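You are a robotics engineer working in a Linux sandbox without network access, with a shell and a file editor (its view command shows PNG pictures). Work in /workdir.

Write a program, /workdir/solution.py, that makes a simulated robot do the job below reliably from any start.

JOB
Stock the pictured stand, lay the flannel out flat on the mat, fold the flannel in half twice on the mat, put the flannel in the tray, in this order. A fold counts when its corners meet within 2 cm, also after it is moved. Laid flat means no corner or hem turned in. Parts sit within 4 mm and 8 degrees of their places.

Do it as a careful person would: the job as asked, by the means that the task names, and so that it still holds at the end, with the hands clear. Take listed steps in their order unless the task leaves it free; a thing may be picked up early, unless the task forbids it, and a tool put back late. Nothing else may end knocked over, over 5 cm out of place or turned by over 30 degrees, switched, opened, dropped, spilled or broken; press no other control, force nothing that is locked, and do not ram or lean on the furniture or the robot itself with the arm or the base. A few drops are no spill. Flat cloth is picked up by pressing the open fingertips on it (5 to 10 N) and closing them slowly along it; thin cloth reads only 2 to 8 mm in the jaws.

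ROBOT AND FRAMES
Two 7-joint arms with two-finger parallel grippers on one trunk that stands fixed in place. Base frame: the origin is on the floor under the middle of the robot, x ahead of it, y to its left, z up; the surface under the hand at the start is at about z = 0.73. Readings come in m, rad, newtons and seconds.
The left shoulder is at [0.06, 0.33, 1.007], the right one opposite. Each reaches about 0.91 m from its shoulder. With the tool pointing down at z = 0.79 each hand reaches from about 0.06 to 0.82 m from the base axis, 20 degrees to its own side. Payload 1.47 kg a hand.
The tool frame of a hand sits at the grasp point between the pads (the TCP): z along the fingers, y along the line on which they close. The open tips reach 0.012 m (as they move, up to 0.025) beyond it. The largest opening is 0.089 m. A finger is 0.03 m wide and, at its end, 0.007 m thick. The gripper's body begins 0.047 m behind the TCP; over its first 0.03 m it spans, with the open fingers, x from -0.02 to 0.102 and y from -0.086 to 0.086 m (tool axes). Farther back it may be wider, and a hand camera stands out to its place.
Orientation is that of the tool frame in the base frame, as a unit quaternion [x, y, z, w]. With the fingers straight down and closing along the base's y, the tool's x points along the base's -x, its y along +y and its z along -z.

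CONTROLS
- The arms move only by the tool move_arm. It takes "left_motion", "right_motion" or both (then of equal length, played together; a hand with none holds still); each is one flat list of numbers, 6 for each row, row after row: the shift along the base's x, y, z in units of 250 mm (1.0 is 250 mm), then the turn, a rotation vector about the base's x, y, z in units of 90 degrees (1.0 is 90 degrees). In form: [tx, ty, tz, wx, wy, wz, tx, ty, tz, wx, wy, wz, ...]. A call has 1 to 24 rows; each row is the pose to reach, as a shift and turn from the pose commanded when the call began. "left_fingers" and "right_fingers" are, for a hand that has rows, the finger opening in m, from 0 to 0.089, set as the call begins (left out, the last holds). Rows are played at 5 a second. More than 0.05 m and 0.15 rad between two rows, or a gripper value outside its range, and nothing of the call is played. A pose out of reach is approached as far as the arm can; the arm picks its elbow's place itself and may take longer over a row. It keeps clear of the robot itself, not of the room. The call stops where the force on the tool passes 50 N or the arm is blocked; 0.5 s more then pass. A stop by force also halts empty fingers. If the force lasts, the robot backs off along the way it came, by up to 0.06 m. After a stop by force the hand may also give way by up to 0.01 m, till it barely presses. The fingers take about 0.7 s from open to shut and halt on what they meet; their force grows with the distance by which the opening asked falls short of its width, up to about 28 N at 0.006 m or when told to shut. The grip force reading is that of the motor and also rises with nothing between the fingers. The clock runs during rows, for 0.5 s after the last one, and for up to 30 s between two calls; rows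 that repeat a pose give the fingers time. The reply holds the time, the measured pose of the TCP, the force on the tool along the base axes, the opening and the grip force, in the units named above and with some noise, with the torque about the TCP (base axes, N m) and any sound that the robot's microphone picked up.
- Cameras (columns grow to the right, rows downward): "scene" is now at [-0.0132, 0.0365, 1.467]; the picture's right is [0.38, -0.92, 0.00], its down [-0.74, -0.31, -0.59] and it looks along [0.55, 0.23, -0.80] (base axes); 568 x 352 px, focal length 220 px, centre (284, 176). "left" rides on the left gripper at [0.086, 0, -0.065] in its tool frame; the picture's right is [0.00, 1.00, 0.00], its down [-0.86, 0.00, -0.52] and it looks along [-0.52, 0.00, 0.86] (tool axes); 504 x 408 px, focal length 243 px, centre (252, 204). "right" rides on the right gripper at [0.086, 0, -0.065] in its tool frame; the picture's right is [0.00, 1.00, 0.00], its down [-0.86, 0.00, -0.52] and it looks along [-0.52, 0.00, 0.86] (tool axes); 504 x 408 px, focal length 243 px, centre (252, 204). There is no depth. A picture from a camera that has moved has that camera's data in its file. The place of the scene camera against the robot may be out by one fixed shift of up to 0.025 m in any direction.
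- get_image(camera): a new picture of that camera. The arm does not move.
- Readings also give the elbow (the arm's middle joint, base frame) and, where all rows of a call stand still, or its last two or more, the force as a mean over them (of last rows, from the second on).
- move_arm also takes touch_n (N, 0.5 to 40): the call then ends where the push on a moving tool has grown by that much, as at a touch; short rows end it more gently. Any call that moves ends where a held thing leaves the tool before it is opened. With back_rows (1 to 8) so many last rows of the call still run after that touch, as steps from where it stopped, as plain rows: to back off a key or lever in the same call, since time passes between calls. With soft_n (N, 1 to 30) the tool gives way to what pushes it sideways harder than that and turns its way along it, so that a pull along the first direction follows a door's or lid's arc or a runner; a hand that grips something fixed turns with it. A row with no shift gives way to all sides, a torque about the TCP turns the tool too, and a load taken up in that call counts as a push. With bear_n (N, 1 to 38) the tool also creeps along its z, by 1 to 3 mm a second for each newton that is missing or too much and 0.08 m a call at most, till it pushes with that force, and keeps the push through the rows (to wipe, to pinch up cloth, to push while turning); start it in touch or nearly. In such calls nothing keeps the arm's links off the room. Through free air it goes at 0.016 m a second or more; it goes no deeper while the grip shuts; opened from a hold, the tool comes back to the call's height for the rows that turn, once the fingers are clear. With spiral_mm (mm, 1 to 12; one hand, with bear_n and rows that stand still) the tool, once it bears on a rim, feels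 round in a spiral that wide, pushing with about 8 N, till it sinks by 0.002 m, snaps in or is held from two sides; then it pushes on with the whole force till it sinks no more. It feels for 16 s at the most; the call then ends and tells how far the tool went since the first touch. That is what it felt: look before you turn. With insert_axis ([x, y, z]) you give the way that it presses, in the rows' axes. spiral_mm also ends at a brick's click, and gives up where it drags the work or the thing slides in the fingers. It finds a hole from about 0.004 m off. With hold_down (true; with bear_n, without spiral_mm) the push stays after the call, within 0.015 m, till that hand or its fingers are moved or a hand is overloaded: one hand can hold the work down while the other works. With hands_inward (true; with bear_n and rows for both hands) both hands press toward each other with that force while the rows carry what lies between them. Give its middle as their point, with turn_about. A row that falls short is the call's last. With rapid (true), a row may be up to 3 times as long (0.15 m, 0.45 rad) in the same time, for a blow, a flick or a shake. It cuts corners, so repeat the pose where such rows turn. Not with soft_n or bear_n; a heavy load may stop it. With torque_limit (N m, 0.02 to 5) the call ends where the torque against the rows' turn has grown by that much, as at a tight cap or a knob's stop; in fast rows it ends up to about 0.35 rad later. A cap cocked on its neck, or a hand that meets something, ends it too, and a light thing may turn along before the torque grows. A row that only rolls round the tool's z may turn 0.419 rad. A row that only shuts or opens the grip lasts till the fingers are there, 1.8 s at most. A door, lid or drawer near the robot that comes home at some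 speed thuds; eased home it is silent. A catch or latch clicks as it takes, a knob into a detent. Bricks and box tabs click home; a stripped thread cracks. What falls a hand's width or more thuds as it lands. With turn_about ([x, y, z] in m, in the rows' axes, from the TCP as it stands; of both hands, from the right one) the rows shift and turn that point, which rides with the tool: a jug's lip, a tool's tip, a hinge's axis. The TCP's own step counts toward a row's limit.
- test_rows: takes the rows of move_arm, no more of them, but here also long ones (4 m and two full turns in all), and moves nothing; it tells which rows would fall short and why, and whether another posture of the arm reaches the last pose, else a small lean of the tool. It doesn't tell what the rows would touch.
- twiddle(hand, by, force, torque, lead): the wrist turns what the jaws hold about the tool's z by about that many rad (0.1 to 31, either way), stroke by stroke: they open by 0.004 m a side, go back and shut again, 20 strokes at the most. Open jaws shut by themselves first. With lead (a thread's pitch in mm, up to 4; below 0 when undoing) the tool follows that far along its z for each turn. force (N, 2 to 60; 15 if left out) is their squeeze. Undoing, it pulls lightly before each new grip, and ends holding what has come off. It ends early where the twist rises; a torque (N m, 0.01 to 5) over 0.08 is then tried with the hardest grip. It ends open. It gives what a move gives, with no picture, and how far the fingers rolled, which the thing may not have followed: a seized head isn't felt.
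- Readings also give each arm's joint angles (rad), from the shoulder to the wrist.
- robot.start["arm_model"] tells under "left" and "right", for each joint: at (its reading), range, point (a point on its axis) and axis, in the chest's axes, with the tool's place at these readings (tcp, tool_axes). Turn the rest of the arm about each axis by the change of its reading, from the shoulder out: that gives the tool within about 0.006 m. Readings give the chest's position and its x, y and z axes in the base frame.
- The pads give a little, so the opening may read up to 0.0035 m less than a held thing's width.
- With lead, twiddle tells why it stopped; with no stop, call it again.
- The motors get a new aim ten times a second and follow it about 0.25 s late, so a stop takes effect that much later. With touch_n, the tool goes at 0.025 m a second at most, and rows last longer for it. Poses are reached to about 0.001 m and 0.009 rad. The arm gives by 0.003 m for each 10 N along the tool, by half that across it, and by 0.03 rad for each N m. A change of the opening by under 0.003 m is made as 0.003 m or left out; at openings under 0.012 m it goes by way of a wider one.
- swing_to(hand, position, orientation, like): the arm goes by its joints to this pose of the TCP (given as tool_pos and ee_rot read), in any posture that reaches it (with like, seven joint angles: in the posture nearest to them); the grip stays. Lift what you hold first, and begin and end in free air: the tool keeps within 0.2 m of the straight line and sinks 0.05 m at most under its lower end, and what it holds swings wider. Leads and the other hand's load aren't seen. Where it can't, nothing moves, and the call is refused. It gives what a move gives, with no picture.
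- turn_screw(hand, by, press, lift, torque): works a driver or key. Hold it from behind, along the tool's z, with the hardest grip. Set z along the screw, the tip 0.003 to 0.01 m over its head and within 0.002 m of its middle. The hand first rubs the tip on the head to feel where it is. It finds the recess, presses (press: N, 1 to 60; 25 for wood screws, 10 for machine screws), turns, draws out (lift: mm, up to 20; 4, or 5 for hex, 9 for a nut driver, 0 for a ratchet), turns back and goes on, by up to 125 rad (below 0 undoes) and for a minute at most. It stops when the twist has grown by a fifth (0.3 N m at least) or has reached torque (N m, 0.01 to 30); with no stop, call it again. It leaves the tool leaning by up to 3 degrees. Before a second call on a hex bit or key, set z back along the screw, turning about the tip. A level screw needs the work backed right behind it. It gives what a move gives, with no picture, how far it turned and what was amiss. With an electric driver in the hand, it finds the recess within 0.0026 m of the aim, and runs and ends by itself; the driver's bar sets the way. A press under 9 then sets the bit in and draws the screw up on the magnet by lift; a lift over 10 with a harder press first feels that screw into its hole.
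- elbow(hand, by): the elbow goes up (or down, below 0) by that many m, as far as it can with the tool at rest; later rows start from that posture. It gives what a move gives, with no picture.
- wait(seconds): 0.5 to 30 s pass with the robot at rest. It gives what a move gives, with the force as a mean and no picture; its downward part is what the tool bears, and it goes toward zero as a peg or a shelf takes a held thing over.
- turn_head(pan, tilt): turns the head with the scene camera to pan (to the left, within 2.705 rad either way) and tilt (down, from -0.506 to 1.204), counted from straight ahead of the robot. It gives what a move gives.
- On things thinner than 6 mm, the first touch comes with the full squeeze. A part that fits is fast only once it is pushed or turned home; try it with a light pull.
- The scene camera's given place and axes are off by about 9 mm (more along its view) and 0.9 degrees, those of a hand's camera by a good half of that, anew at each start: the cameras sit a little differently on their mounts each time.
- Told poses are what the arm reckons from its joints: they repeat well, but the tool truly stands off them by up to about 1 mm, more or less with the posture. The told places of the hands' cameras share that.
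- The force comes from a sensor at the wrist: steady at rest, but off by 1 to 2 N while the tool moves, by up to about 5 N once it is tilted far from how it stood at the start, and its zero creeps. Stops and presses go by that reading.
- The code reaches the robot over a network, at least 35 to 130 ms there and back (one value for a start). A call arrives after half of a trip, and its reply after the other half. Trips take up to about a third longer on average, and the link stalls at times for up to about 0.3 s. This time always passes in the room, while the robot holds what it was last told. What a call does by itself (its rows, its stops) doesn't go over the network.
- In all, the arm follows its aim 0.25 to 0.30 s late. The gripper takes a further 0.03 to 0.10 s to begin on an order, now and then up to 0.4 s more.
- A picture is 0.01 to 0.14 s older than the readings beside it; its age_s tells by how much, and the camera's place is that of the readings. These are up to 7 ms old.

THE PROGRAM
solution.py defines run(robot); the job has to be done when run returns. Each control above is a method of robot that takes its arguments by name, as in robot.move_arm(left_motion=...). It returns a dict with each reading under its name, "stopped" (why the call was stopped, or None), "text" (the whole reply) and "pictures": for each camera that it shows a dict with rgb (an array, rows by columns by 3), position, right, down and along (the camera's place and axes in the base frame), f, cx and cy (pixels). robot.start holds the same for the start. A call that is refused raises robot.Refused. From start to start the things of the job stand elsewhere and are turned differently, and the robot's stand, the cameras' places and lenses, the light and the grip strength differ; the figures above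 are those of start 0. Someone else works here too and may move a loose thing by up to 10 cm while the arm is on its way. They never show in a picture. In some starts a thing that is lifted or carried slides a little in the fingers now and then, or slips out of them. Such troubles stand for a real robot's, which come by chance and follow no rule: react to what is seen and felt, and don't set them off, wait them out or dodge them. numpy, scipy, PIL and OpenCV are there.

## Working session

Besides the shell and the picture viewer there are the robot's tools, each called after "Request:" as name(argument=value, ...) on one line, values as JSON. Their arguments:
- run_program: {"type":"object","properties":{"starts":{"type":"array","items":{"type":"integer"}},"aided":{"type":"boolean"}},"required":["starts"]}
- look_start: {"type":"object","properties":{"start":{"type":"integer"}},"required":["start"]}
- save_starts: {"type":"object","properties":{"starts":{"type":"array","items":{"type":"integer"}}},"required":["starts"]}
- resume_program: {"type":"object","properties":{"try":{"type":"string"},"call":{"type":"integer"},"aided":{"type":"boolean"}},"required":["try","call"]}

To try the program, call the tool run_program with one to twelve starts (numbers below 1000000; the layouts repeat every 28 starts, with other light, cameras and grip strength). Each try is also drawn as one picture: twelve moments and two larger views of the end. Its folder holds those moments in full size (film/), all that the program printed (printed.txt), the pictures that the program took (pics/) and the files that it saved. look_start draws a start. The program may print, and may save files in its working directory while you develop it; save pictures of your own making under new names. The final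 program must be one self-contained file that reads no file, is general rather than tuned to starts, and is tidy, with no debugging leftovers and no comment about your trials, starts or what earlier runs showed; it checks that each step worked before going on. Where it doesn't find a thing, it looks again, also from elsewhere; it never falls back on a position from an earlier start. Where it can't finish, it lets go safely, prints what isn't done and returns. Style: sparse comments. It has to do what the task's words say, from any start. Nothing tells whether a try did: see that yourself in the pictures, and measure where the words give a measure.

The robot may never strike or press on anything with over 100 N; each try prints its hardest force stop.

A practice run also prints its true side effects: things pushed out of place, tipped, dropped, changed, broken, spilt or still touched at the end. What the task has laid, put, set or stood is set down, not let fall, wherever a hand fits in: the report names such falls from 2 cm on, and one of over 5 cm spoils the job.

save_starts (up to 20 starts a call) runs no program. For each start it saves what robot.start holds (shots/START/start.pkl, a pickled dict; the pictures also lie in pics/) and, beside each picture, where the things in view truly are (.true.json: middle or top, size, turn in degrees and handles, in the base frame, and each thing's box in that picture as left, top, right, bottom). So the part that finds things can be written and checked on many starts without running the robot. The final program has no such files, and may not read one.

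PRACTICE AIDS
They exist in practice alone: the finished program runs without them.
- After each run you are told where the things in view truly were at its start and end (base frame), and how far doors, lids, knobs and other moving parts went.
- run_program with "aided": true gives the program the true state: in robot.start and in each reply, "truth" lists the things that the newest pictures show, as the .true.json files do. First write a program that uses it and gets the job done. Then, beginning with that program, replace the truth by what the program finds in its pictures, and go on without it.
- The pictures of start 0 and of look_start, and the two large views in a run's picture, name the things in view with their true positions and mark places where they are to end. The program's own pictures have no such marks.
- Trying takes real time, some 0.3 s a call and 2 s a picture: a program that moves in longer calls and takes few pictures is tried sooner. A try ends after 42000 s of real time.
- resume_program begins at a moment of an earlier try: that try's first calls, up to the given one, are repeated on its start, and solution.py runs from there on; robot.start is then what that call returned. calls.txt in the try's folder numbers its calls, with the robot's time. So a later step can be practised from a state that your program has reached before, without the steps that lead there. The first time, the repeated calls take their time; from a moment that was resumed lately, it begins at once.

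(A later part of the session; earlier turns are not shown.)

View /workdir/view/a.png

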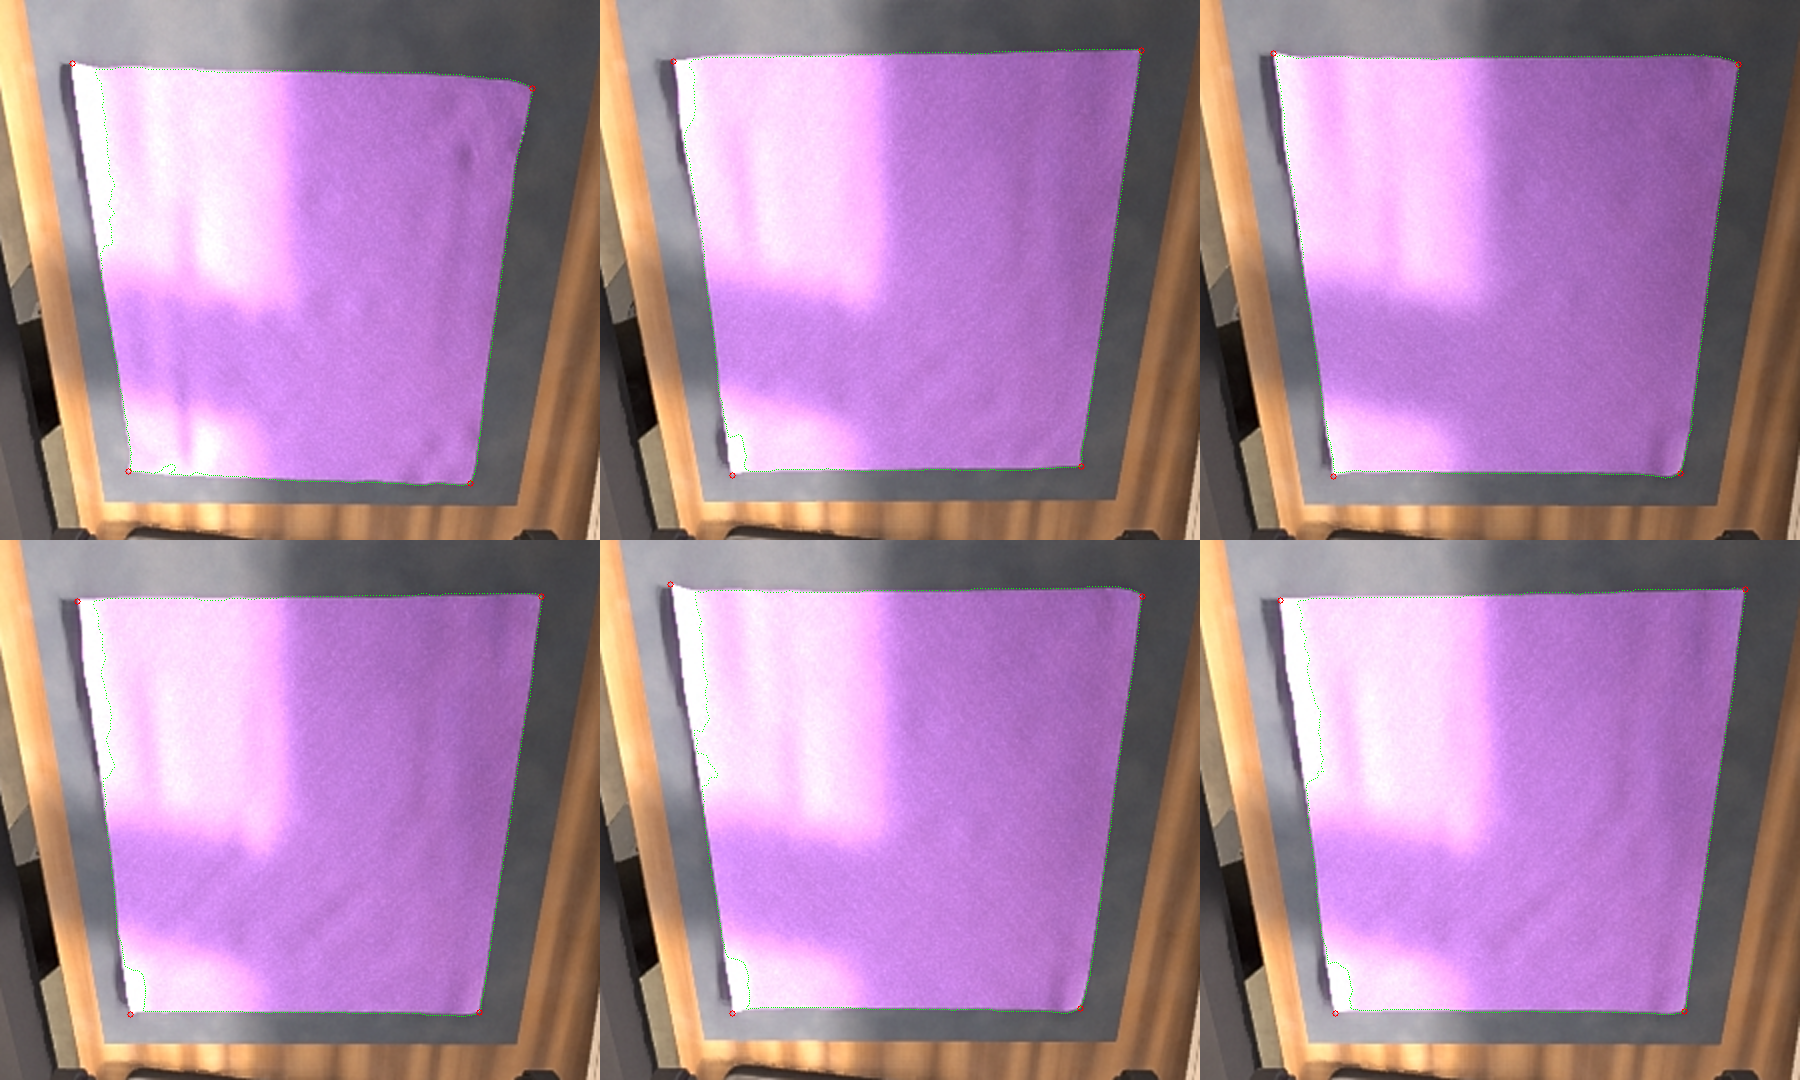

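```bash
cd /workdir; wc -l src/*; cat dev/build.sh; cat src/50_cloth.py
```

```text
   286 src/10_core.py
   127 src/20_view.py
   342 src/25_shape.py
   131 src/28_bench.py
   434 src/30_stand.py
   164 src/40_outline.py
   125 src/45_room.py
   624 src/50_cloth.py
    22 src/90_main.py
  2255 total
#!/bin/bash
# build.sh -> final program (dbg lines stripped);  build.sh exp.py -> dev program
cd /workdir
if [ -z "$1" ]; then cat src/*.py | grep -vE '^\s*dbg(_look)?\(' > solution.py; else cat src/*.py dev/devtools.py "$@" > solution.py; fi
python3 -c "import ast;ast.parse(open('solution.py').read())"

# ---------------------------------------------------------------- handling the flannel

# depth: how far in from a hem or crease the cloth is held. overlap: how far in from its side. gap, gathered: the openings
# between which the pressed fingers gather a ridge. drift: how far the hand moves inward meanwhile, so that the outer finger
# sweeps an edge up. tilt: sets both fingertips down. press: the push. rise: how far the hand lifts off before it shuts.
# top: the cloth's height.
Bite = namedtuple("Bite", "depth overlap gap gathered drift tilt press rise top")
HEM = Bite(0.034, 0.012, 0.044, 0.012, 0.016, 0.02, 6, 0, 0.002)
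SHEET = Bite(0.018, 0.012, 0.048, 0.022, 0, 0, 6, 0.006, 0.002)
CREASE = Bite(0.018, 0.01, 0.052, 0.026, 0, 0, 8, 0.0075, 0.004)
LAYERS = Bite(0.026, 0.017, 0.05, 0.01, 0, 0, 0, 0, 0.004)
PACKET = Bite(0.036, 0.012, 0.048, 0.012, 0.018, 0.04, 7, 0, 0.007)
STOWED = PACKET._replace(gap=0.042, drift=0.015)
LEANS = sorted(grid(np.linspace(-0.7, 0.7, 15), np.linspace(-0.4, 0.4, 9)), key=lambda lean: lean ** 2 @ [1, 3])
Stop = namedtuple("Stop", "place height yaw")
Spot = namedtuple("Spot", "middle way run_up")
Step = namedtuple("Step", "do worked repeatable height top name")


class Pinch(namedtuple("Pinch", "hand mark offset inset yaw inward bite cost")):
    """A pinch beside a mark, which is a point of the flannel's outline."""

    @staticmethod
    def across(hand, mark, along, inward, bite, flip, inset=0.0):
        offset = inward * (bite.depth - bite.gap / 2) * (bite.drift > 0) + along * (bite.overlap + inset)
        yaw = wrap(angle_of(along) + flip, azimuth(hand, mark + offset) - PI)
        return Pinch(hand, mark, offset, inset, yaw, inward, bite, 1.0 * (flip != 0) + 20 * inset)

    @property
    def held(self):
        return self.mark + self.offset + self.inward * self.bite.drift

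    def with_bite(self, **changes):
        return self._replace(bite=self.bite._replace(**changes))

    def pose(self, z):
        return Pose.by_point(vec(self.mark + self.offset, z), self.yaw, self.inward * self.bite.tilt)


def abreast(middle, facing, span):
    """The places of the two hands side by side."""
    return {hand: middle + side * span / 2 * left_of(heading(facing)) for hand, side in zip(HANDS, (1, -1))}


def trailing(length, run_up, floor=0.0):
    """How far short of their last place, and how high, the hands pass as they lay down cloth that hangs by length.
    The lower hem touches down at a glancing angle, so that it is dragged out straight and not turned under."""
    return [(length + run_up, length + 0.04), (length + run_up, length + 0.006), (length - 0.025, length - 0.019),
            (0.03, floor + 0.035), (0.012, floor + 0.016), (0, floor + 0.008)]


class Hands:
    """Pinches, carries and lets go of cloth."""

    def __init__(self, bench):
        self.bench, self.rig = bench, bench.rig
        self.holding, self.missed, self.touched = {}, [], False

    # ---- planning

    def lack(self, hand, pose, gap):
        """By how much reach and room fall short at a pose, in m."""
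        elbow_room = norm((pose.point([0, 0, -0.25]) - SHOULDER[hand])[:2]) - 0.225
        slacks = [reach_slack(hand, pose) - 0.012, elbow_room, 0.08 * (wrist_slack(hand, pose) - 0.28),
                  3 * self.bench.hand_room(pose, gap, 0, floor=TABLE - 0.005)]
        return -sum(min(0, slack) for slack in slacks)

    def strain(self, pinch):
        """How awkward a pinch is: more so over the board's edge or where one has missed, impossible over the tray's rim."""
        pose, partner = pinch.pose(self.bench.support(pinch.held) + 0.005), other_hand(pinch.hand)
        swept = pose.point(grid((-0.017, 0, 0.017), np.linspace(-1, 1, 9) * (pinch.bite.gap / 2 + 0.009), [tip_reach(0)]))
        tray, board, lack = self.bench[TRAY].inset(swept), self.bench[BOARD].inset(swept), self.lack(pinch.hand, pose, pinch.bite.gap)
        if lack > 0.008 or tray.min() < 0.004 and tray.max() > 0 or partner in self.holding and apart(pose, self.rig.aim[partner]) < 0.008:
            return np.inf
        misses = sum(norm(pinch.held - other.held) < 0.03 and abs(wrap(pinch.yaw - other.yaw, 0, PI)) < 0.3 for other in self.missed)
        return pinch.cost + 0.6 * misses + 100 * lack + 2 * (board.min() < 0 < board.max())

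    def posture(self, hand, stop, way):
        """The most upright pose for a stop, leaning along the way rather than aside, with its cost."""
        best = (np.inf, None)
        for ahead, aside in LEANS:
            cost = ahead ** 2 + 3 * aside ** 2
            if cost > best[0]:
                break
            height = TABLE + stop.height + 0.017 * (abs(ahead) + abs(aside))
            pose = Pose.by_point(vec(stop.place, height), stop.yaw, ahead * way + aside * left_of(way))
            best = min(best, (cost + 200 * self.lack(hand, pose, 0.028), pose), key=lambda option: option[0])
        crossed = max(0, -stop.place[1] * np.sign(SHOULDER[hand][1]) - 0.3)
        return best[0] + 8 * crossed, best[1]

    def routes(self, stops, way):
        """The hands' poses for their stops, and how awkward they are at the worst."""
        postures = {hand: [self.posture(hand, stop, way) for stop in stops[hand]] for hand in stops}
        routes = {hand: [pose for _, pose in postures[hand]] for hand in stops}
        crowding = max(max(0, 0.012 - apart(a, b)) for a, b in zip(*routes.values())) if len(routes) > 1 else 0
        return routes, sum(max(cost for cost, _ in postures[hand]) for hand in stops) + 1000 * crowding

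    def best_pair(self, options, stops_of, way, limit):
        """The easiest pair of pinches, of each hand's options, with which the stops can be reached; with its cost."""
        rated = [[(self.strain(pinch), pinch) for pinch in options[hand]] for hand in HANDS]
        best = (limit, None)
        for (first, left), (second, right) in sorted(itertools.product(*rated), key=lambda pair: pair[0][0] + pair[1][0])[:12]:
            if first + second >= best[0]:
                break
            pair = {"left": left, "right": right}
            best = min(best, (first + second + self.routes(stops_of(pair), way)[1], pair), key=lambda option: option[0])
        return best

    # ---- handling

    def holds(self):
        """Whether each hand that had cloth still has it."""
        kept = {hand: pinch for hand, pinch in self.holding.items() if self.rig.gap(hand) > 0.001}
        whole, self.holding = len(kept) == len(self.holding), kept
        return whole

    def tips(self, hand):
        return self.rig.pose(hand).point([0, 0, tip_reach(0)])

    def hover(self, pinch):
        arrived = self.bench.travel(pinch.hand, pinch.pose(self.bench.support(pinch.held) + 0.06), fingers=pinch.bite.gap)
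        if arrived:
            self.rig.raise_elbow(pinch.hand)
        else:
            self.missed.append(pinch)
        return arrived

    def press(self, pinches):
        """Sets the open fingertips on the cloth. Returns whether they bear on it."""
        rig, force, self.touched = self.rig, max(pinch.bite.press for pinch in pinches), True
        rig.move({pinch.hand: [pinch.pose(self.bench.support(pinch.held) + pinch.bite.top + 0.003)] for pinch in pinches}, step=0.012, rest=1)
        return self.bear([pinch.hand for pinch in pinches], force)

    def bear(self, hands, force):
        return any(self.rig.stay(hands, 7, bear_n=force) and all(self.rig.force(hand)[2] > 0.4 * force for hand in hands) for _ in range(3))

    def tilt_down(self, pinch):
        """Tilts a hand that presses on a heap of cloth till its outer finger touches the ground beside it."""
        rig, hand, gap = self.rig, pinch.hand, pinch.bite.gap
        for _ in range(2):
            ends = rig.pose(hand).point(grid([0], (-gap / 2 - 0.003, gap / 2 + 0.003), [tip_reach(gap)]))
            aloft = ends[:, 2].min() - self.bench.support(pinch.held)
            dbg("  aloft", hand, round(aloft * 1000, 1))
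            if aloft > 0.001:
                pinch = pinch.with_bite(tilt=pinch.bite.tilt + min(0.15, (aloft + 0.0005) / (gap + 0.006)))
                rig.go(hand, pinch.pose(self.tips(hand)[2]), rest=1)
                self.bear([hand], pinch.bite.press)
            else:
                break

    def close(self, pinches, bearing):
        """Closes the pressed fingers step by step and lifts a little. Returns whether each hand has caught cloth."""
        rig, bite, hands = self.rig, pinches[0].bite, [pinch.hand for pinch in pinches]
        steps = max(1, round((bite.gap - bite.gathered) / 0.008))
        for opening in np.linspace(bite.gap, bite.gathered, steps + 1)[1:]:
            if bearing:
                rig.move({pinch.hand: [rig.aim[pinch.hand].moved(vec(pinch.inward * bite.drift / steps, 0))] for pinch in pinches},
                         fingers=opening, bear_n=bite.press)
                bearing = not rig.now["stopped"]
        if bearing:
            if bite.rise:
                rig.move({hand: [rig.aim[hand].moved(bite.rise * UP)] for hand in hands}, rest=1)
            rig.stay(hands, 1, fingers=0)
            dbg("  shut", [rig.gap(hand) for hand in hands])
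            dbg_look(self, "shut", hands)
        rig.move({pinch.hand: [Pose.by_point(self.tips(pinch.hand) + 0.02 * UP, pinch.yaw)] for pinch in pinches}, step=0.008, rest=1)
        dbg("pinch", bearing, hands, [rig.gap(hand) for hand in hands])
        self.holding.update((pinch.hand, pinch) for pinch in pinches if bearing and 0.0015 <= rig.gap(pinch.hand) < 0.016)
        empty = [pinch for pinch in pinches if pinch.hand not in self.holding]
        self.missed += empty
        if empty:
            rig.stay([pinch.hand for pinch in empty], 3, fingers=bite.gap)
        return not empty

    def take_tip(self, pinch):
        """Goes over a tip of the flannel, follows it if it has shifted and pinches it. Returns whether the hand holds it."""
        for _ in range(4):
            if self.strain(pinch) == np.inf or not self.hover(pinch):
                break
            into = unit(pinch.held - pinch.mark)
            near = Outline(self.rig.look(pinch.hand), pinch.mark, 0.24, self.bench.support(pinch.held) - TABLE + pinch.bite.top)
            tip = near.tip_near(pinch.mark, into)
            dbg("near", pinch.hand, None if tip is None else (tip - pinch.mark) * 1000, corner_truth(pinch.mark if tip is None else tip))
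            if tip is not None and self.strain(pinch._replace(mark=tip)) < np.inf:
                pinch = pinch._replace(mark=tip)
            if near.covers(pinch.mark + pinch.offset):
                bearing = self.press([pinch])
                if bearing and pinch.bite.drift and not near.covers(pinch.mark + pinch.offset - pinch.inward * pinch.bite.gap / 2):
                    self.tilt_down(pinch)
                if self.close([pinch], bearing):
                    return True
                pinch = pinch._replace(offset=pinch.offset + 0.007 * into)
            elif near.found:
                pinch = pinch._replace(mark=near.outermost(pinch.mark, -into))
            else:
                break
        self.missed.append(pinch)
        return False

    def take_together(self, pinches):
        """Pinches with the hovering hands at once. Returns whether each has a full ridge of cloth; one that jams the jaws loses its inner layers."""
        return self.close(pinches, self.press(pinches)) and all(0.0018 < self.rig.gap(pinch.hand) < 0.0095 for pinch in pinches)

    def take_layers(self, crease, hems):
        """Pinches two layers at their open hems. Lifting their crease raises a ridge in both; nearly shut fingers run down it
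        to the hems and sink, which nests the outer layer on the inner one."""
        rig, hand, along, span = self.rig, hems.hand, unit(hems.held - crease.held), norm(hems.held - crease.held)

        def astride(distance, height, lean):
            return Pose.by_point(vec(crease.held + distance * along, TABLE + height), hems.yaw, -lean * along)

        def raised(height, lean=0.0):
            return Pose.by_point(vec(crease.held, TABLE + height), crease.yaw, lean * along)

        rig.go(hand, astride(0.08, 0.112, 0.5), fingers=hems.bite.gap)
        rig.go(crease.hand, raised(0.085, 0.15), step=0.008, rest=1)
        rig.go(hand, astride(0.056, 0.082, 0.5), astride(0.048, 0.059, 0.5), step=0.01, rest=1)
        rig.stay(hand, 3, fingers=hems.bite.gathered)
        for low, high, step in ((0.039, 0.085, 0.008), (0.016, 0.062, 0.005)):
            rig.move({hand: [astride(span - 0.015, low, 0.33)], crease.hand: [raised(high)]}, step=step, rest=2)
        rig.stay(hand, 1, fingers=0)
        dbg_look(self, "shut", [hand])
        dbg("pinch", True, [hand], [rig.gap(hand)])
        self.holding[hand] = hems
        return self.holds() and 0.0032 < rig.gap(hand) < 0.009

    def take_both(self, pair, outline):
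        """Pinches with both hands, if the flannel still lies as outlined. Returns whether both hold it."""
        self.bench.park("left")
        if not (self.hover(pair["right"]) and self.hover(pair["left"]) and outline.unmoved([self.rig.look(hand) for hand in HANDS])):
            return False
        if pair["right"].bite is LAYERS:
            return self.take_together([pair["left"]]) and self.take_layers(pair["left"], pair["right"])
        return self.take_together(list(pair.values()))

    def carry(self, stops, way, step, rest=0, **options):
        """Takes the held cloth through stops. Returns whether all went well."""
        done = self.rig.move(self.routes(stops, way)[0], step=step, rest=rest, **options)
        if not done and self.rig.bumped():
            self.bench.bumps += 1
        return self.holds() and (done or "touch_n" in options)

    def near_tray(self, places):
        return self.bench[TRAY].inset(np.array(places)).max() > -0.07

    def drag(self, hand, stop, way):
        """Draws held cloth along the table, or well above the tray's rim where that is near."""
        start = stop._replace(place=self.tips(hand)[:2], yaw=self.rig.aim[hand].yaw)
        stops = [end._replace(height=0.06) for end in (start, stop)] if self.near_tray([start.place, stop.place]) else [stop]
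        return self.carry({hand: stops}, way, 0.018, rest=1)

    def release(self, way, sweep=0.0):
        """Opens the hands and lifts them; with a sweep, the rear fingers first stroke the pinched hem flat."""
        rig, hands = self.rig, sorted(self.holding)
< truncated lines 272-392 >
...].yaw + share * (top[hand].yaw - pair[hand].yaw)))
        return stops

    def choose(self, outline, spot):
        """The best pinches at the two ends of a hem, in the order in which to make them; None if no hem can be taken."""
        def stops_of(pair):
            return {hand: stops[2::4] for hand, stops in self.laying(pair, spot, SIDE - 2 * HEM.overlap).items()}

        def joins(ends, *tips):
            return all(any(norm(tip.p - end) < 0.045 for end in ends) for tip in tips)

        # Taking the edge just laid again only helps a flannel that is nearly open; an open one gains by being turned over.
        again = np.interp(outline.area / SIDE ** 2, (0.84, 0.88, 0.94, 0.97), (3, -1, -1, 2.5)) + 1.5 * self.repeats
        loose = outline.open_side()
        hems = sorted(((cost + again * joins(self.laid_edge, a, b) - 3 * joins(loose, a, b), a, b) for cost, a, b in outline.hems()),
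                      key=lambda hem: hem[0])
        best = (hems[0][0] + 4 if hems else 0, None, False)
        for (cost, a, b), (first, second) in itertools.product(hems, (HANDS, HANDS[::-1])):
            turn = abs(wrap(angle_of(spot.way) - PI / 2 - angle_of(a.p - b.p if first == "left" else b.p - a.p)))
            cost += 0.3 * turn
            if cost < best[0] and turn < 1.9:
                options = {first: list(self.pinches(first, a, 1)), second: list(self.pinches(second, b, -1))}
                strain, pair = self.best_pair(options, stops_of, -spot.way, best[0] - cost)
                if pair:
                    best = (cost + strain, [pair[first], pair[second]][::1 if a.angle < b.angle else -1], joins(self.laid_edge, a, b))
        dbg("choose %.2f" % best[0], best[1] and [(p.hand, p.mark, round(p.yaw, 2), p.bite.drift > 0, corner_truth(p.mark)) for p in best[1]])
        self.repeats = (self.repeats + 1) * best[2]
        return best[1]

    def take_hem(self, first, second):
        """Pinches one tip, draws it aside if the other hand needs the room, and pinches the other."""
        self.bench.park(second.hand)
        if not self.take_tip(first):
            return False
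        away = unit(first.mark - second.mark)
        for shift in np.arange(0, 0.13, 0.02):
            stop = Stop(self.holding[first.hand].held + away * shift, 0.02 + 0.012 * (shift > 0), first.yaw)
            pose = self.posture(first.hand, stop, away)[1]
            if min(apart(pose, second.pose(TABLE + up)) for up in (0, 0.06)) > 0.025:
                break
        if shift > 0 and not self.drag(first.hand, stop, away):
            return False
        return self.take_tip(second) and len(self.holding) == 2

    def lay(self, pair, spot):
        """Lifts the held hem, draws it taut and lays the flannel on the spot."""
        way, widest = -spot.way, SIDE + 0.008 - sum(HEM.overlap + pinch.inset for pinch in pair.values())
        span = min(norm(self.tips("left") - self.tips("right")), widest - 0.015)
        while span < 0.25 and self.routes(self.lifting(pair, spot, span), way)[1] > 2:
            span += 0.02
        if not self.carry(self.lifting(pair, spot, span), way, 0.035, rest=2):
            return
        if not self.carry({hand: stops[:1] for hand, stops in self.laying(pair, spot, widest).items()}, way, 0.003, touch_n=4):
            return
        dbg("stretched", span, norm(self.tips("left") - self.tips("right")), self.rig.gap("left"), self.rig.gap("right"))
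        laying = self.laying(pair, spot, norm(self.tips("left") - self.tips("right")) - 0.005)
        if not self.carry({hand: stops[:3] for hand, stops in laying.items()}, way, 0.025, rest=3):
            return
        dbg_look(self, "hang")
        if self.carry({hand: stops[3:] for hand, stops in laying.items()}, way, 0.026, rest=2):
            self.place, self.laid_edge, self.missed = spot.middle, [self.tips(hand)[:2] + 0.02 * spot.way for hand in HANDS], []
            self.release(spot.way, HEM.depth + 0.026)

    def draw(self, outline):
        """Draws a tip of the flannel out, and toward the place where both hands reach well."""
        shift, mat, options = (self.HANDY + self.bench[MAT].p[:2]) / 2 - outline.middle, self.bench[MAT].p[:2], []
        for tip, hand, side in itertools.product(outline.tips, HANDS, (1, -1)):
            outward = unit(tip.p - outline.middle)
            goal = np.clip(tip.p + shift + 0.05 * outward, mat - 0.17, mat + 0.17)
            for pinch in self.pinches(hand, tip, side):
                stop = Stop(goal, 0.03, wrap(pinch.yaw, azimuth(hand, goal) - PI))
                if abs(stop.yaw - pinch.yaw) < 1:
                    options.append((self.strain(pinch) + tip.angle - 15 * outward @ (goal - tip.p), pinch, stop))
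        options = [(cost + self.posture(pinch.hand, stop, pinch.inward)[0], pinch, stop)
                   for cost, pinch, stop in sorted(options, key=lambda option: option[0])[:12] if cost < np.inf]
        if not options:
            raise Trouble("the flannel lies where no hand can pinch it")
        _, pinch, stop = min(options, key=lambda option: option[0])
        dbg("draw", pinch.hand, pinch.mark, stop.place, corner_truth(pinch.mark))
        self.bench.park(other_hand(pinch.hand))
        if self.take_tip(pinch) and self.drag(pinch.hand, stop, pinch.inward):
            self.place = (outline.middle + stop.place) / 2

    def peel(self, outline, spot):
        """Lifts only the top of a packet, near its open far side, so that it falls open. Returns whether the hands took it."""
        along = unit(outline.box[2] - outline.box[3])
        options = {hand: [Pinch.across(hand, mark - 0.04 * left_of(along), side * along, -left_of(along), SHEET, flip) for flip in (0, PI)]
                   for hand, mark, side in zip(HANDS, outline.box[:1:-1], (1, -1))}
        pair = self.best_pair(options, lambda pair: self.laying(pair, spot, SIDE / 2), -spot.way, 8)[1]
        dbg("peel", pair and [(p.mark, round(p.yaw, 2)) for p in pair.values()])
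        if pair and self.take_both(pair, outline):
            self.lay(pair, spot)
        return self.touched

    def spread(self, outline):
        """One step toward a flat flannel: a hem is taken and laid afresh or, if none can be, a tip is drawn out."""
        if self.in_tray(outline) and self.is_loose_packet(outline) and (self.even_out(outline) or self.touched):
            return False
        spot = self.spot(PI, SIDE, SIDE, 0.08)
        dbg("spot", spot.middle - self.bench[MAT].p[:2], spot)
        self.peeled = self.laid_edge and not self.peeled and outline.is_folded(SIDE / 2, SIDE / 2, 0.035) and self.peel(outline, spot)
        if self.peeled:
            return True
        pinches = self.choose(outline, spot)
        if pinches is None:
            self.draw(outline)
        elif self.take_hem(*pinches):
            self.lay({pinch.hand: pinch for pinch in pinches}, spot)
        return True

    def is_flat(self, outline):
        """Whether it lies open and square on the mat, with its far corners, which end up on the outside of the packet, not curled up."""
        def curl(index, yaw):
            height = outline.curl(outline.corners[index], self.bench.view_of("left", outline.corners[index], 0.13, yaw, 1.0))
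            dbg("curl %.1f" % (1000 * height), corner_truth(outline.corners[index]))
            return height

        dbg("flat %.1f %.1f" % (1000 * outline.unevenness(), 1000 * outline.shear()), (1000 * outline.bluntness()).round())
        if max(outline.unevenness() - 0.011, outline.bluntness().max() - 0.0095) > self.leeway:
            return False
        if self.bench[MAT].inset(outline.corners).min() < -0.012:
            return False
        limit = 0.0065 + 0.0015 * self.doubts
        even = 0.8 * outline.shear() < limit and curl(2, -1.0) < limit and curl(3, 1.0 - 2 * PI) < limit
        self.doubts = 0 if even else self.doubts + 1
        return even

    # ---- folding and stowing

    def moving(self, pair, spot):
        """The stops that lift the flannel by a crease till it hangs, and trail it down on a spot."""
        left, right = (pair[hand].held for hand in HANDS)
        turn, span, stops = wrap(angle_of(spot.way) - PI / 2 - angle_of(left - right)), 0.99 * norm(left - right), {}
        aside = left_of(spot.way) * (sum(pinch.offset for pinch in pair.values()) @ turned(-turn).apply(vec(left_of(spot.way), 0))[:2]) / 2
        floor = self.bench.support(spot.middle) - TABLE + pair["left"].bite.top / 2
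        for hand, pinch in pair.items():
            length = SIDE / 2 - pinch.bite.depth + pinch.bite.drift
            end = spot.middle + spot.way * (length - SIDE / 4) + aside
            path = [(end - spot.way * short, up, turn) for short, up in trailing(length, spot.run_up, floor)]
            shares = np.arange(0, 1, 0.55 / max(abs(turn), 0.55))
            path = [((1 - share) * (left + right) / 2 + share * path[0][0], path[0][1], share * turn) for share in shares] + path
            stops[hand] = [Stop(abreast(place, angle_of(left - right) - PI / 2 + twist, span)[hand], up, pinch.yaw + twist) for place, up, twist in path]
        return stops

    def take_up(self, outline, marks, bites, spot):
        """Lifts the flannel by the line between two marks and brings it to where it starts to trail. Returns whether it did."""
        along = unit(marks[1] - marks[0])
        options = {hand: [Pinch.across(hand, mark, side * along, left_of(along), bite, flip, inset)
                          for flip, inset in grid((0, PI), (0, 0.017, 0.034, 0.05) if bite is SHEET else [0])]
                   for hand, mark, bite, side in zip(HANDS, marks, bites, (1, -1))}
        cost, pair = self.best_pair(options, lambda pair: self.moving(pair, spot), spot.way, 12)
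        dbg("plan", round(cost, 2), spot, pair and [(p.mark, round(p.yaw, 2)) for p in pair.values()])
        if not (pair and self.take_both(pair, outline)):
            return False
        self.place = spot.middle
        return self.carry({hand: stops[:-5] for hand, stops in self.moving(pair, spot).items()}, spot.way, 0.022, rest=1)

    def take_packet(self, outline, spot):
        return self.take_up(outline, outline.crease_ends(), [STOWED if self.in_tray(outline) else PACKET] * 2, spot)

    def lay_down(self, spot):
        """Trails the hanging flannel onto a spot. Returns whether both hands brought it there."""
        dbg_look(self, "high")
        stops = self.moving(self.holding, spot)
        if not (self.carry({hand: stops[hand][-6:-4] for hand in HANDS}, spot.way, 0.02, rest=2)
                and self.carry({hand: stops[hand][-4:] for hand in HANDS}, spot.way, 0.024, rest=1)):
            return False
        dbg_look(self, "down")
        self.place, self.laid_edge = spot.middle, [self.tips(hand)[:2] + 0.02 * spot.way for hand in HANDS]
        self.release(spot.way)
        return True

    def first_fold(self, outline):
        """Lifts the flannel by its middle so that its halves hang together, turns it and lays it down as a strip with the crease
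        on the left and the near half, whose corners were pinched last, underneath."""
        spot = self.spot(PI / 2, SIDE / 2, SIDE, 0.11)
        return self.take_up(outline, outline.midline(3), (SHEET, SHEET), spot) and self.lay_down(spot)

    def second_fold(self, outline):
        """Folds the strip in the same way, to a packet with the new crease toward the robot."""
        spot = self.spot(PI, SIDE / 2, SIDE / 2, 0.11)
        return self.take_up(outline, outline.midline(3), (CREASE, LAYERS), spot) and self.lay_down(spot)

    def even_out(self, outline):
        """Hangs the packet from its crease and lays it down again, which draws the slack out of its layers."""
        spot = self.spot(PI, SIDE / 2, SIDE / 2, 0.11)
        return self.take_packet(outline, spot) and self.lay_down(spot)

    def stow(self, outline):
        """Carries the packet by its crease and draws it into the tray over the far rim."""
        def spot_in(tray):
            return Spot(tray.p[:2], -heading(tray_heading(tray)), 0.08)

        tray = Clearer(self.bench).find_tray()
        if not self.take_packet(outline, spot_in(tray)):
            return False
        seen = find_level(TRAY, [self.rig.look(hand) for hand in HANDS], tray.p, np.arange(0, PI / 2, 0.04))
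        dbg("tray from above", seen.score, against_truth(seen))
        if seen.score > 0.3 and 0.008 < norm(seen.p - tray.p) < 0.13:
            tray = self.bench.note(seen)
        return self.lay_down(spot_in(tray))

    def is_strip(self, outline):
        return outline.is_folded(SIDE / 2, SIDE, self.leeway)

    def is_packet(self, outline):
        return outline.is_folded(SIDE / 2, SIDE / 2, self.leeway)

    @staticmethod
    def is_loose_packet(outline):
        return outline.is_folded(SIDE / 2, SIDE / 2, 0.022)

    def is_stowed(self, outline):
        tray = fit(self.bench[TRAY], [outline.view], (8, 6, 4, 3, 2), LEVEL)
        dbg("tray at last", tray.score, against_truth(tray), tray.inset(outline.points).min())
        inside = tray.score > 0.3 and tray.inset(outline.points).min() > 0.003
        return inside and outline.is_folded(SIDE / 2, SIDE / 2, self.leeway + 0.001)

    def run(self):
        """Does one step at a time and looks. A step that fails is repeated if it can be; else the flannel is laid out afresh."""
        def untouched_sheet(outline):
            return not self.touched and outline.unevenness() < 0.016

        def untouched_strip(outline):
            return not self.touched and outline.is_folded(SIDE / 2, SIDE, self.leeway + 0.004)

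        steps = [Step(self.spread, self.is_flat, None, 0.42, HEM.top, "lay the flannel out flat"),
                 Step(self.first_fold, self.is_strip, untouched_sheet, 0.35, CREASE.top, "fold the flannel once"),
                 Step(self.second_fold, self.is_loose_packet, untouched_strip, 0.28, PACKET.top, "fold the flannel again"),
                 Step(self.even_out, self.is_packet, self.is_loose_packet, 0.28, PACKET.top, "bring the flannel's corners together"),
                 Step(self.stow, self.is_stowed, self.is_loose_packet, 0.3, PACKET.top, "put the flannel in the tray")]
        self.bench.lowest = TABLE + 0.13
        Clearer(self.bench).run()
        done, stalls, outline = 0, 0, self.look()
        for count in range(self.MOST_STEPS):
            step, self.touched, self.leeway = steps[done], False, 0.0003 * max(0, count - 8)
            finished = step.do(outline)
            self.let_go()
            outline = self.look(step.height, step.top)
            if finished and step.worked(outline):
                done, stalls = done + 1, 0
            elif done and stalls < 2 and step.repeatable(outline):
                stalls += 1
            else:
                done = 0
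            dbg("STEP", step.name, "->", done, "t=%.0f" % self.rig.now["t"])
            if done == len(steps):
                return
        raise Trouble("it could not " + steps[done].name)
```

```bash
cd /workdir; cat src/10_core.py src/90_main.py
```

```text
"""Stocks the polishing stand, then spreads the flannel, folds it twice and lays it in the tray."""
import contextlib
import copy
import itertools
from collections import namedtuple
from functools import cached_property, lru_cache

import cv2
import numpy as np
from scipy import ndimage
from scipy.optimize import least_squares
from scipy.spatial import cKDTree
from scipy.spatial.transform import Rotation as Rot

PI = np.pi
UP = np.array([0.0, 0.0, 1.0])
TABLE = 0.73
BOARD_TOP = TABLE + 0.01
TRAY_FLOOR = TABLE + 0.004
SIDE = 0.335
OPEN = 0.089
HANDS = ("left", "right")
SHOULDER = {"left": np.array([0.06, 0.33, 1.007]), "right": np.array([0.06, -0.33, 1.007])}
CAMERA_MOUNT = np.array([0.086, 0.0, -0.065])
CAMERA_AXES = np.array([[0, 1, 0], [-0.855, 0, -0.519], [-0.519, 0, 0.855]]).T
POINTING_DOWN = Rot.from_quat([0, 1, 0, 0])


class Trouble(Exception):
    """A step could not be done."""


def vec(*parts):
    return np.hstack(parts).astype(float)


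def norm(v):
    return np.linalg.norm(v, axis=-1)


def unit(v):
    return np.asarray(v, float) / max(np.linalg.norm(v), 1e-9)


def heading(angle):
    return np.array([np.cos(angle), np.sin(angle)])


def angle_of(v):
    return np.arctan2(v[1], v[0])


def left_of(v):
    return np.array([-v[1], v[0]])


def wrap(angle, about=0.0, period=2 * PI):
    return (angle - about + period / 2) % period - period / 2 + about


def turned(yaw):
    return Rot.from_rotvec(yaw * UP)


def rises(values, low, high):
    return np.clip((values - low) / (high - low), 0, 1)


def grid(*axes):
    return np.array(list(itertools.product(*axes)), float)


# ---------------------------------------------------------------- the hands

def tip_reach(gap):
    """How far the fingertips stand beyond the TCP; they swing on an arc."""
    return float(np.interp(gap, [0, 0.02, 0.035, 0.05, 0.07, OPEN], [0.0255, 0.0257, 0.025, 0.0235, 0.019, 0.012]))


def finger_points(gap, side, reach):
    return np.vstack([grid((-0.015, 0, 0.015), side * (gap / 2 + vec(0, 0.007 + 0.45 * back)), [reach - back])
                      for back in np.linspace(0, reach + 0.047, 7)])


@lru_cache(maxsize=None)
def hand_points(gap, shut_to):
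    """Points all over a hand whose fingers close from one opening to another."""
    body = grid(np.linspace(-0.02, 0.02, 3), np.linspace(-0.086, 0.086, 9), (-0.047, -0.077))
    camera = grid(np.linspace(0.04, 0.102, 4), np.linspace(-0.03, 0.03, 4), (-0.047, -0.09))
    wrist = np.array([vec((0.052 if z < 0.2 else 0.06) * heading(a), -z) for a in np.arange(12) * PI / 6 for z in np.arange(0.09, 0.42, 0.04)])
    return np.vstack([body, camera, wrist] + [finger_points(gap, side, tip_reach(shut_to)) for side in (-1, 1)])


class Pose:
    """A tool pose: place, yaw (not wrapped) and lean (the level way in which the fingers point, in rad)."""

    def __init__(self, p, yaw, lean=(0.0, 0.0)):
        self.p, self.yaw, self.lean = np.array(p, float), float(yaw), np.array(lean, float)

    @staticmethod
    def of(p, rot, near_yaw):
        z = rot.apply(UP)
        lean = unit(z[:2]) * np.arctan2(norm(z[:2]), -z[2])
        x = (Pose.tilt(lean).inv() * rot).apply([1, 0, 0])
        return Pose(p, wrap(angle_of(-x), near_yaw), lean)

    @staticmethod
    def tilt(lean):
        return Rot.from_rotvec([lean[1], -lean[0], 0.0])

    @staticmethod
    def by_point(place, yaw, lean=(0.0, 0.0), point=(0.0, 0.0, 0.0255)):
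        """The pose that brings a point of the tool (the shut fingertips, if none is named) to a place."""
        pose = Pose(place, yaw, lean)
        return pose.moved(-pose.rot.apply(point))

    @cached_property
    def rot(self):
        return Pose.tilt(self.lean) * turned(self.yaw) * POINTING_DOWN

    def point(self, local):
        return self.p + self.rot.apply(local)

    def moved(self, shift):
        return Pose(self.p + shift, self.yaw, self.lean)

    def at_height(self, z):
        return Pose(vec(self.p[:2], z), self.yaw, self.lean)

    def backed(self, distance):
        return Pose(self.point(-distance * UP), self.yaw, self.lean)

    def toward(self, other, share):
        return Pose(self.p + share * (other.p - self.p), self.yaw + share * (other.yaw - self.yaw),
                    self.lean + share * (other.lean - self.lean))


def azimuth(hand, p):
    return angle_of(np.asarray(p)[:2] - SHOULDER[hand][:2])


def wrist_slack(hand, pose):
    """How far the last joint is from its end stop, in rad; the stop is where the camera faces the shoulder."""
    turn = pose.yaw - azimuth(hand, pose.point([0, 0, -0.25]))
    return min(-0.09 - turn, turn + 6.19)


def reach_slack(hand, pose):
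    """How much farther the arm could stretch, in m."""
    axis = pose.rot.apply(UP)
    flange = pose.p - 0.247 * axis - SHOULDER[hand]
    across = flange - axis * (flange @ axis)
    return 0.64 - norm(flange - 0.076 * unit(across))


def within_reach(hand, pose):
    return wrist_slack(hand, pose) > 0.3 and reach_slack(hand, pose) > 0.005


def other_hand(hand):
    return HANDS[hand == "left"]


def apart(first, second):
    """The room between the two hands at these poses."""
    a, b = (pose.point(hand_points(0.05, 0)) for pose in (first, second))
    return cKDTree(a).query(b)[0].min()


def viewpoint(target, height, yaw, slant=0.0):
    """The pose whose camera is height above the target and sees it clear of the fingers, slant off the plumb line."""
    ahead = heading(yaw)
    eye = vec(np.asarray(target)[:2] - ahead * height * np.tan(slant), TABLE + height)
    return Pose.by_point(eye, yaw, ahead * (slant - 0.3), CAMERA_MOUNT)


class Rig:
    """The robot, with the poses last commanded and the corrections of the hand cameras' mounts."""

    def __init__(self, robot):
        self.robot, self.now, self.sounds = robot, robot.start, ""
        self.aim = {hand: self.pose(hand) for hand in HANDS}
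        self.mount = {hand: np.zeros(6) for hand in HANDS}

    def pose(self, hand):
        p, wrist = np.array(self.now[hand + "_tool_pos"]), self.now[hand + "_joint angles"][6]
        near_yaw = azimuth(hand, p) - PI + (wrist if hand == "left" else -wrist)
        return Pose.of(p, Rot.from_quat(self.now[hand + "_ee_rot"]), near_yaw)

    def force(self, hand):
        return np.array(self.now.get(hand + "_mean force", self.now[hand + "_wrist_force"]))

    def gap(self, hand):
        return self.now[hand + "_finger_gap"]

    def bumped(self):
        return "leant on" in self.now["text"] or "was blocked" in self.now["text"]

    def rows(self, hand, poses):
        start = self.aim[hand]
        back = start.rot.inv()
        return [float(x) for q in poses for x in vec((q.p - start.p) / 0.25, (q.rot * back).as_rotvec() / (PI / 2))]

    def play(self, tracks, fingers=None, **options):
        """Plays a pose a row for each hand. Returns whether all rows ran to their end."""
        count = len(next(iter(tracks.values())))
        for first in range(0, count, 24):
            part = {hand: track[first:first + 24] for hand, track in tracks.items()}
            call = {hand + "_motion": self.rows(hand, poses) for hand, poses in part.items()}
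            if fingers is not None and first == 0:
                call.update({hand + "_fingers": float(np.clip(fingers, 0, OPEN)) for hand in part})
            self.now = self.robot.move_arm(**call, **options)
            self.sounds += "".join(text for text in self.now["text"].splitlines() if text.startswith("heard"))
            whole = not self.now["stopped"] and "out of reach" not in self.now["text"]
            for hand, poses in part.items():
                rested = len(poses) > 1 and poses[-1] is poses[-2] and norm(self.force(hand)) < 2.5
                self.aim[hand] = poses[-1] if whole and not options and not rested else self.pose(hand)
            if not whole:
                return False
        return True

    def tracks(self, routes, step, rest):
        """Cuts routes (waypoints for each hand, None to stay) into rows of at most step metres."""
        tracks = {hand: [self.aim[hand]] for hand in routes}
        for goals in zip(*routes.values()):
            legs = [(track[-1], goal or track[-1]) for track, goal in zip(tracks.values(), goals)]
            size = max(max(norm(b.p - a.p) / step, np.hypot(b.yaw - a.yaw, norm(b.lean - a.lean)) / 0.13) for a, b in legs)
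            count = max(1, int(np.ceil(size)))
            for track, (a, b) in zip(tracks.values(), legs):
                track += [a.toward(b, (k + 1) / count) for k in range(count)]
        return {hand: track[1:] + track[-1:] * rest for hand, track in tracks.items()}

    def move(self, routes, step=0.04, fingers=None, rest=0, **options):
        return self.play(self.tracks(routes, step, rest), fingers, **options)

    def go(self, hand, *route, **options):
        return self.move({hand: route}, **options)

    def stay(self, hands, rows=1, fingers=None, **options):
        hands = [hands] if isinstance(hands, str) else hands
        return self.play({hand: [self.aim[hand]] * rows for hand in hands}, fingers, **options)

    def settle(self, hand, pose, step=0.02):
        """Goes to a pose and works off what the arm misses it by."""
        for _ in range(3):
            if not self.go(hand, pose, step=step, rest=2):
                return False
            there = self.pose(hand)
            if norm(there.p - pose.p) < 0.0004 and (there.rot * pose.rot.inv()).magnitude() < 0.005:
                break
        return True

    def can_play(self, routes):
        """Asks the robot whether the arms could follow these routes."""
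        tracks = self.tracks(routes, 0.2, 0)
        count = len(next(iter(tracks.values())))
        picks = np.unique(np.linspace(0, count - 1, min(count, 24)).round().astype(int))
        reply = self.robot.test_rows(**{hand + "_motion": self.rows(hand, [track[k] for k in picks])
                                        for hand, track in tracks.items()})
        return "every row is in reach" in reply["text"]

    def swing(self, hand, pose):
        """Goes to a pose in free air by the joints, ending with the elbow up."""
        sign, bearing = (-1 if hand == "left" else 1), azimuth(hand, pose.p)
        like = [sign * bearing, 0.0, 0.0, 1.8, 0.0, 1.3, -sign * (pose.yaw - bearing + PI)]
        try:
            self.now = self.robot.swing_to(hand=hand, position=pose.p.tolist(), orientation=pose.rot.as_quat().tolist(),
                                           like=[float(angle) for angle in like])
        except self.robot.Refused:
            return False
        self.aim[hand] = pose
        return self.stay(hand, 2)

    def raise_elbow(self, hand):
        """Gets an elbow that has sunk toward the other arm out of its way."""
        aside = left_of(heading(azimuth(hand, self.aim[hand].p))) @ (self.now[hand + "_elbow"] - SHOULDER[hand])[:2]
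        if aside * np.sign(SHOULDER[hand][1]) < -0.05:
            with contextlib.suppress(self.robot.Refused):
                self.now = self.robot.elbow(hand=hand, by=0.1)
            dbg("elbow", hand, aside, self.now[hand + "_elbow"], self.now[hand + "_joint angles"])

    def look(self, hand):
        picture = self.robot.get_image(camera=hand)["pictures"][hand]
        return View(picture, self.mount[hand], self.gap(hand))



# ---------------------------------------------------------------- the job

def run(robot):
    bench = Bench(Rig(robot))
    try:
        bench.survey()
    except Exception as trouble:
        print(f"Neither the stand nor the flannel is done: {trouble}.")
        return
    for worker, undone in ((Stocker(bench), "The stand is not fully stocked"), (Folder(bench), "The flannel is not folded and in the tray")):
        try:
            worker.run()
        except Exception as trouble:
            print(f"{undone}: {trouble}.")
            dbg(__import__("traceback").format_exc()[-900:])
            bench.bumps = 0
            with contextlib.suppress(Trouble, robot.Refused):
                worker.let_go()
    with contextlib.suppress(Trouble, robot.Refused):
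        for hand in HANDS:
            bench.park(hand)
```

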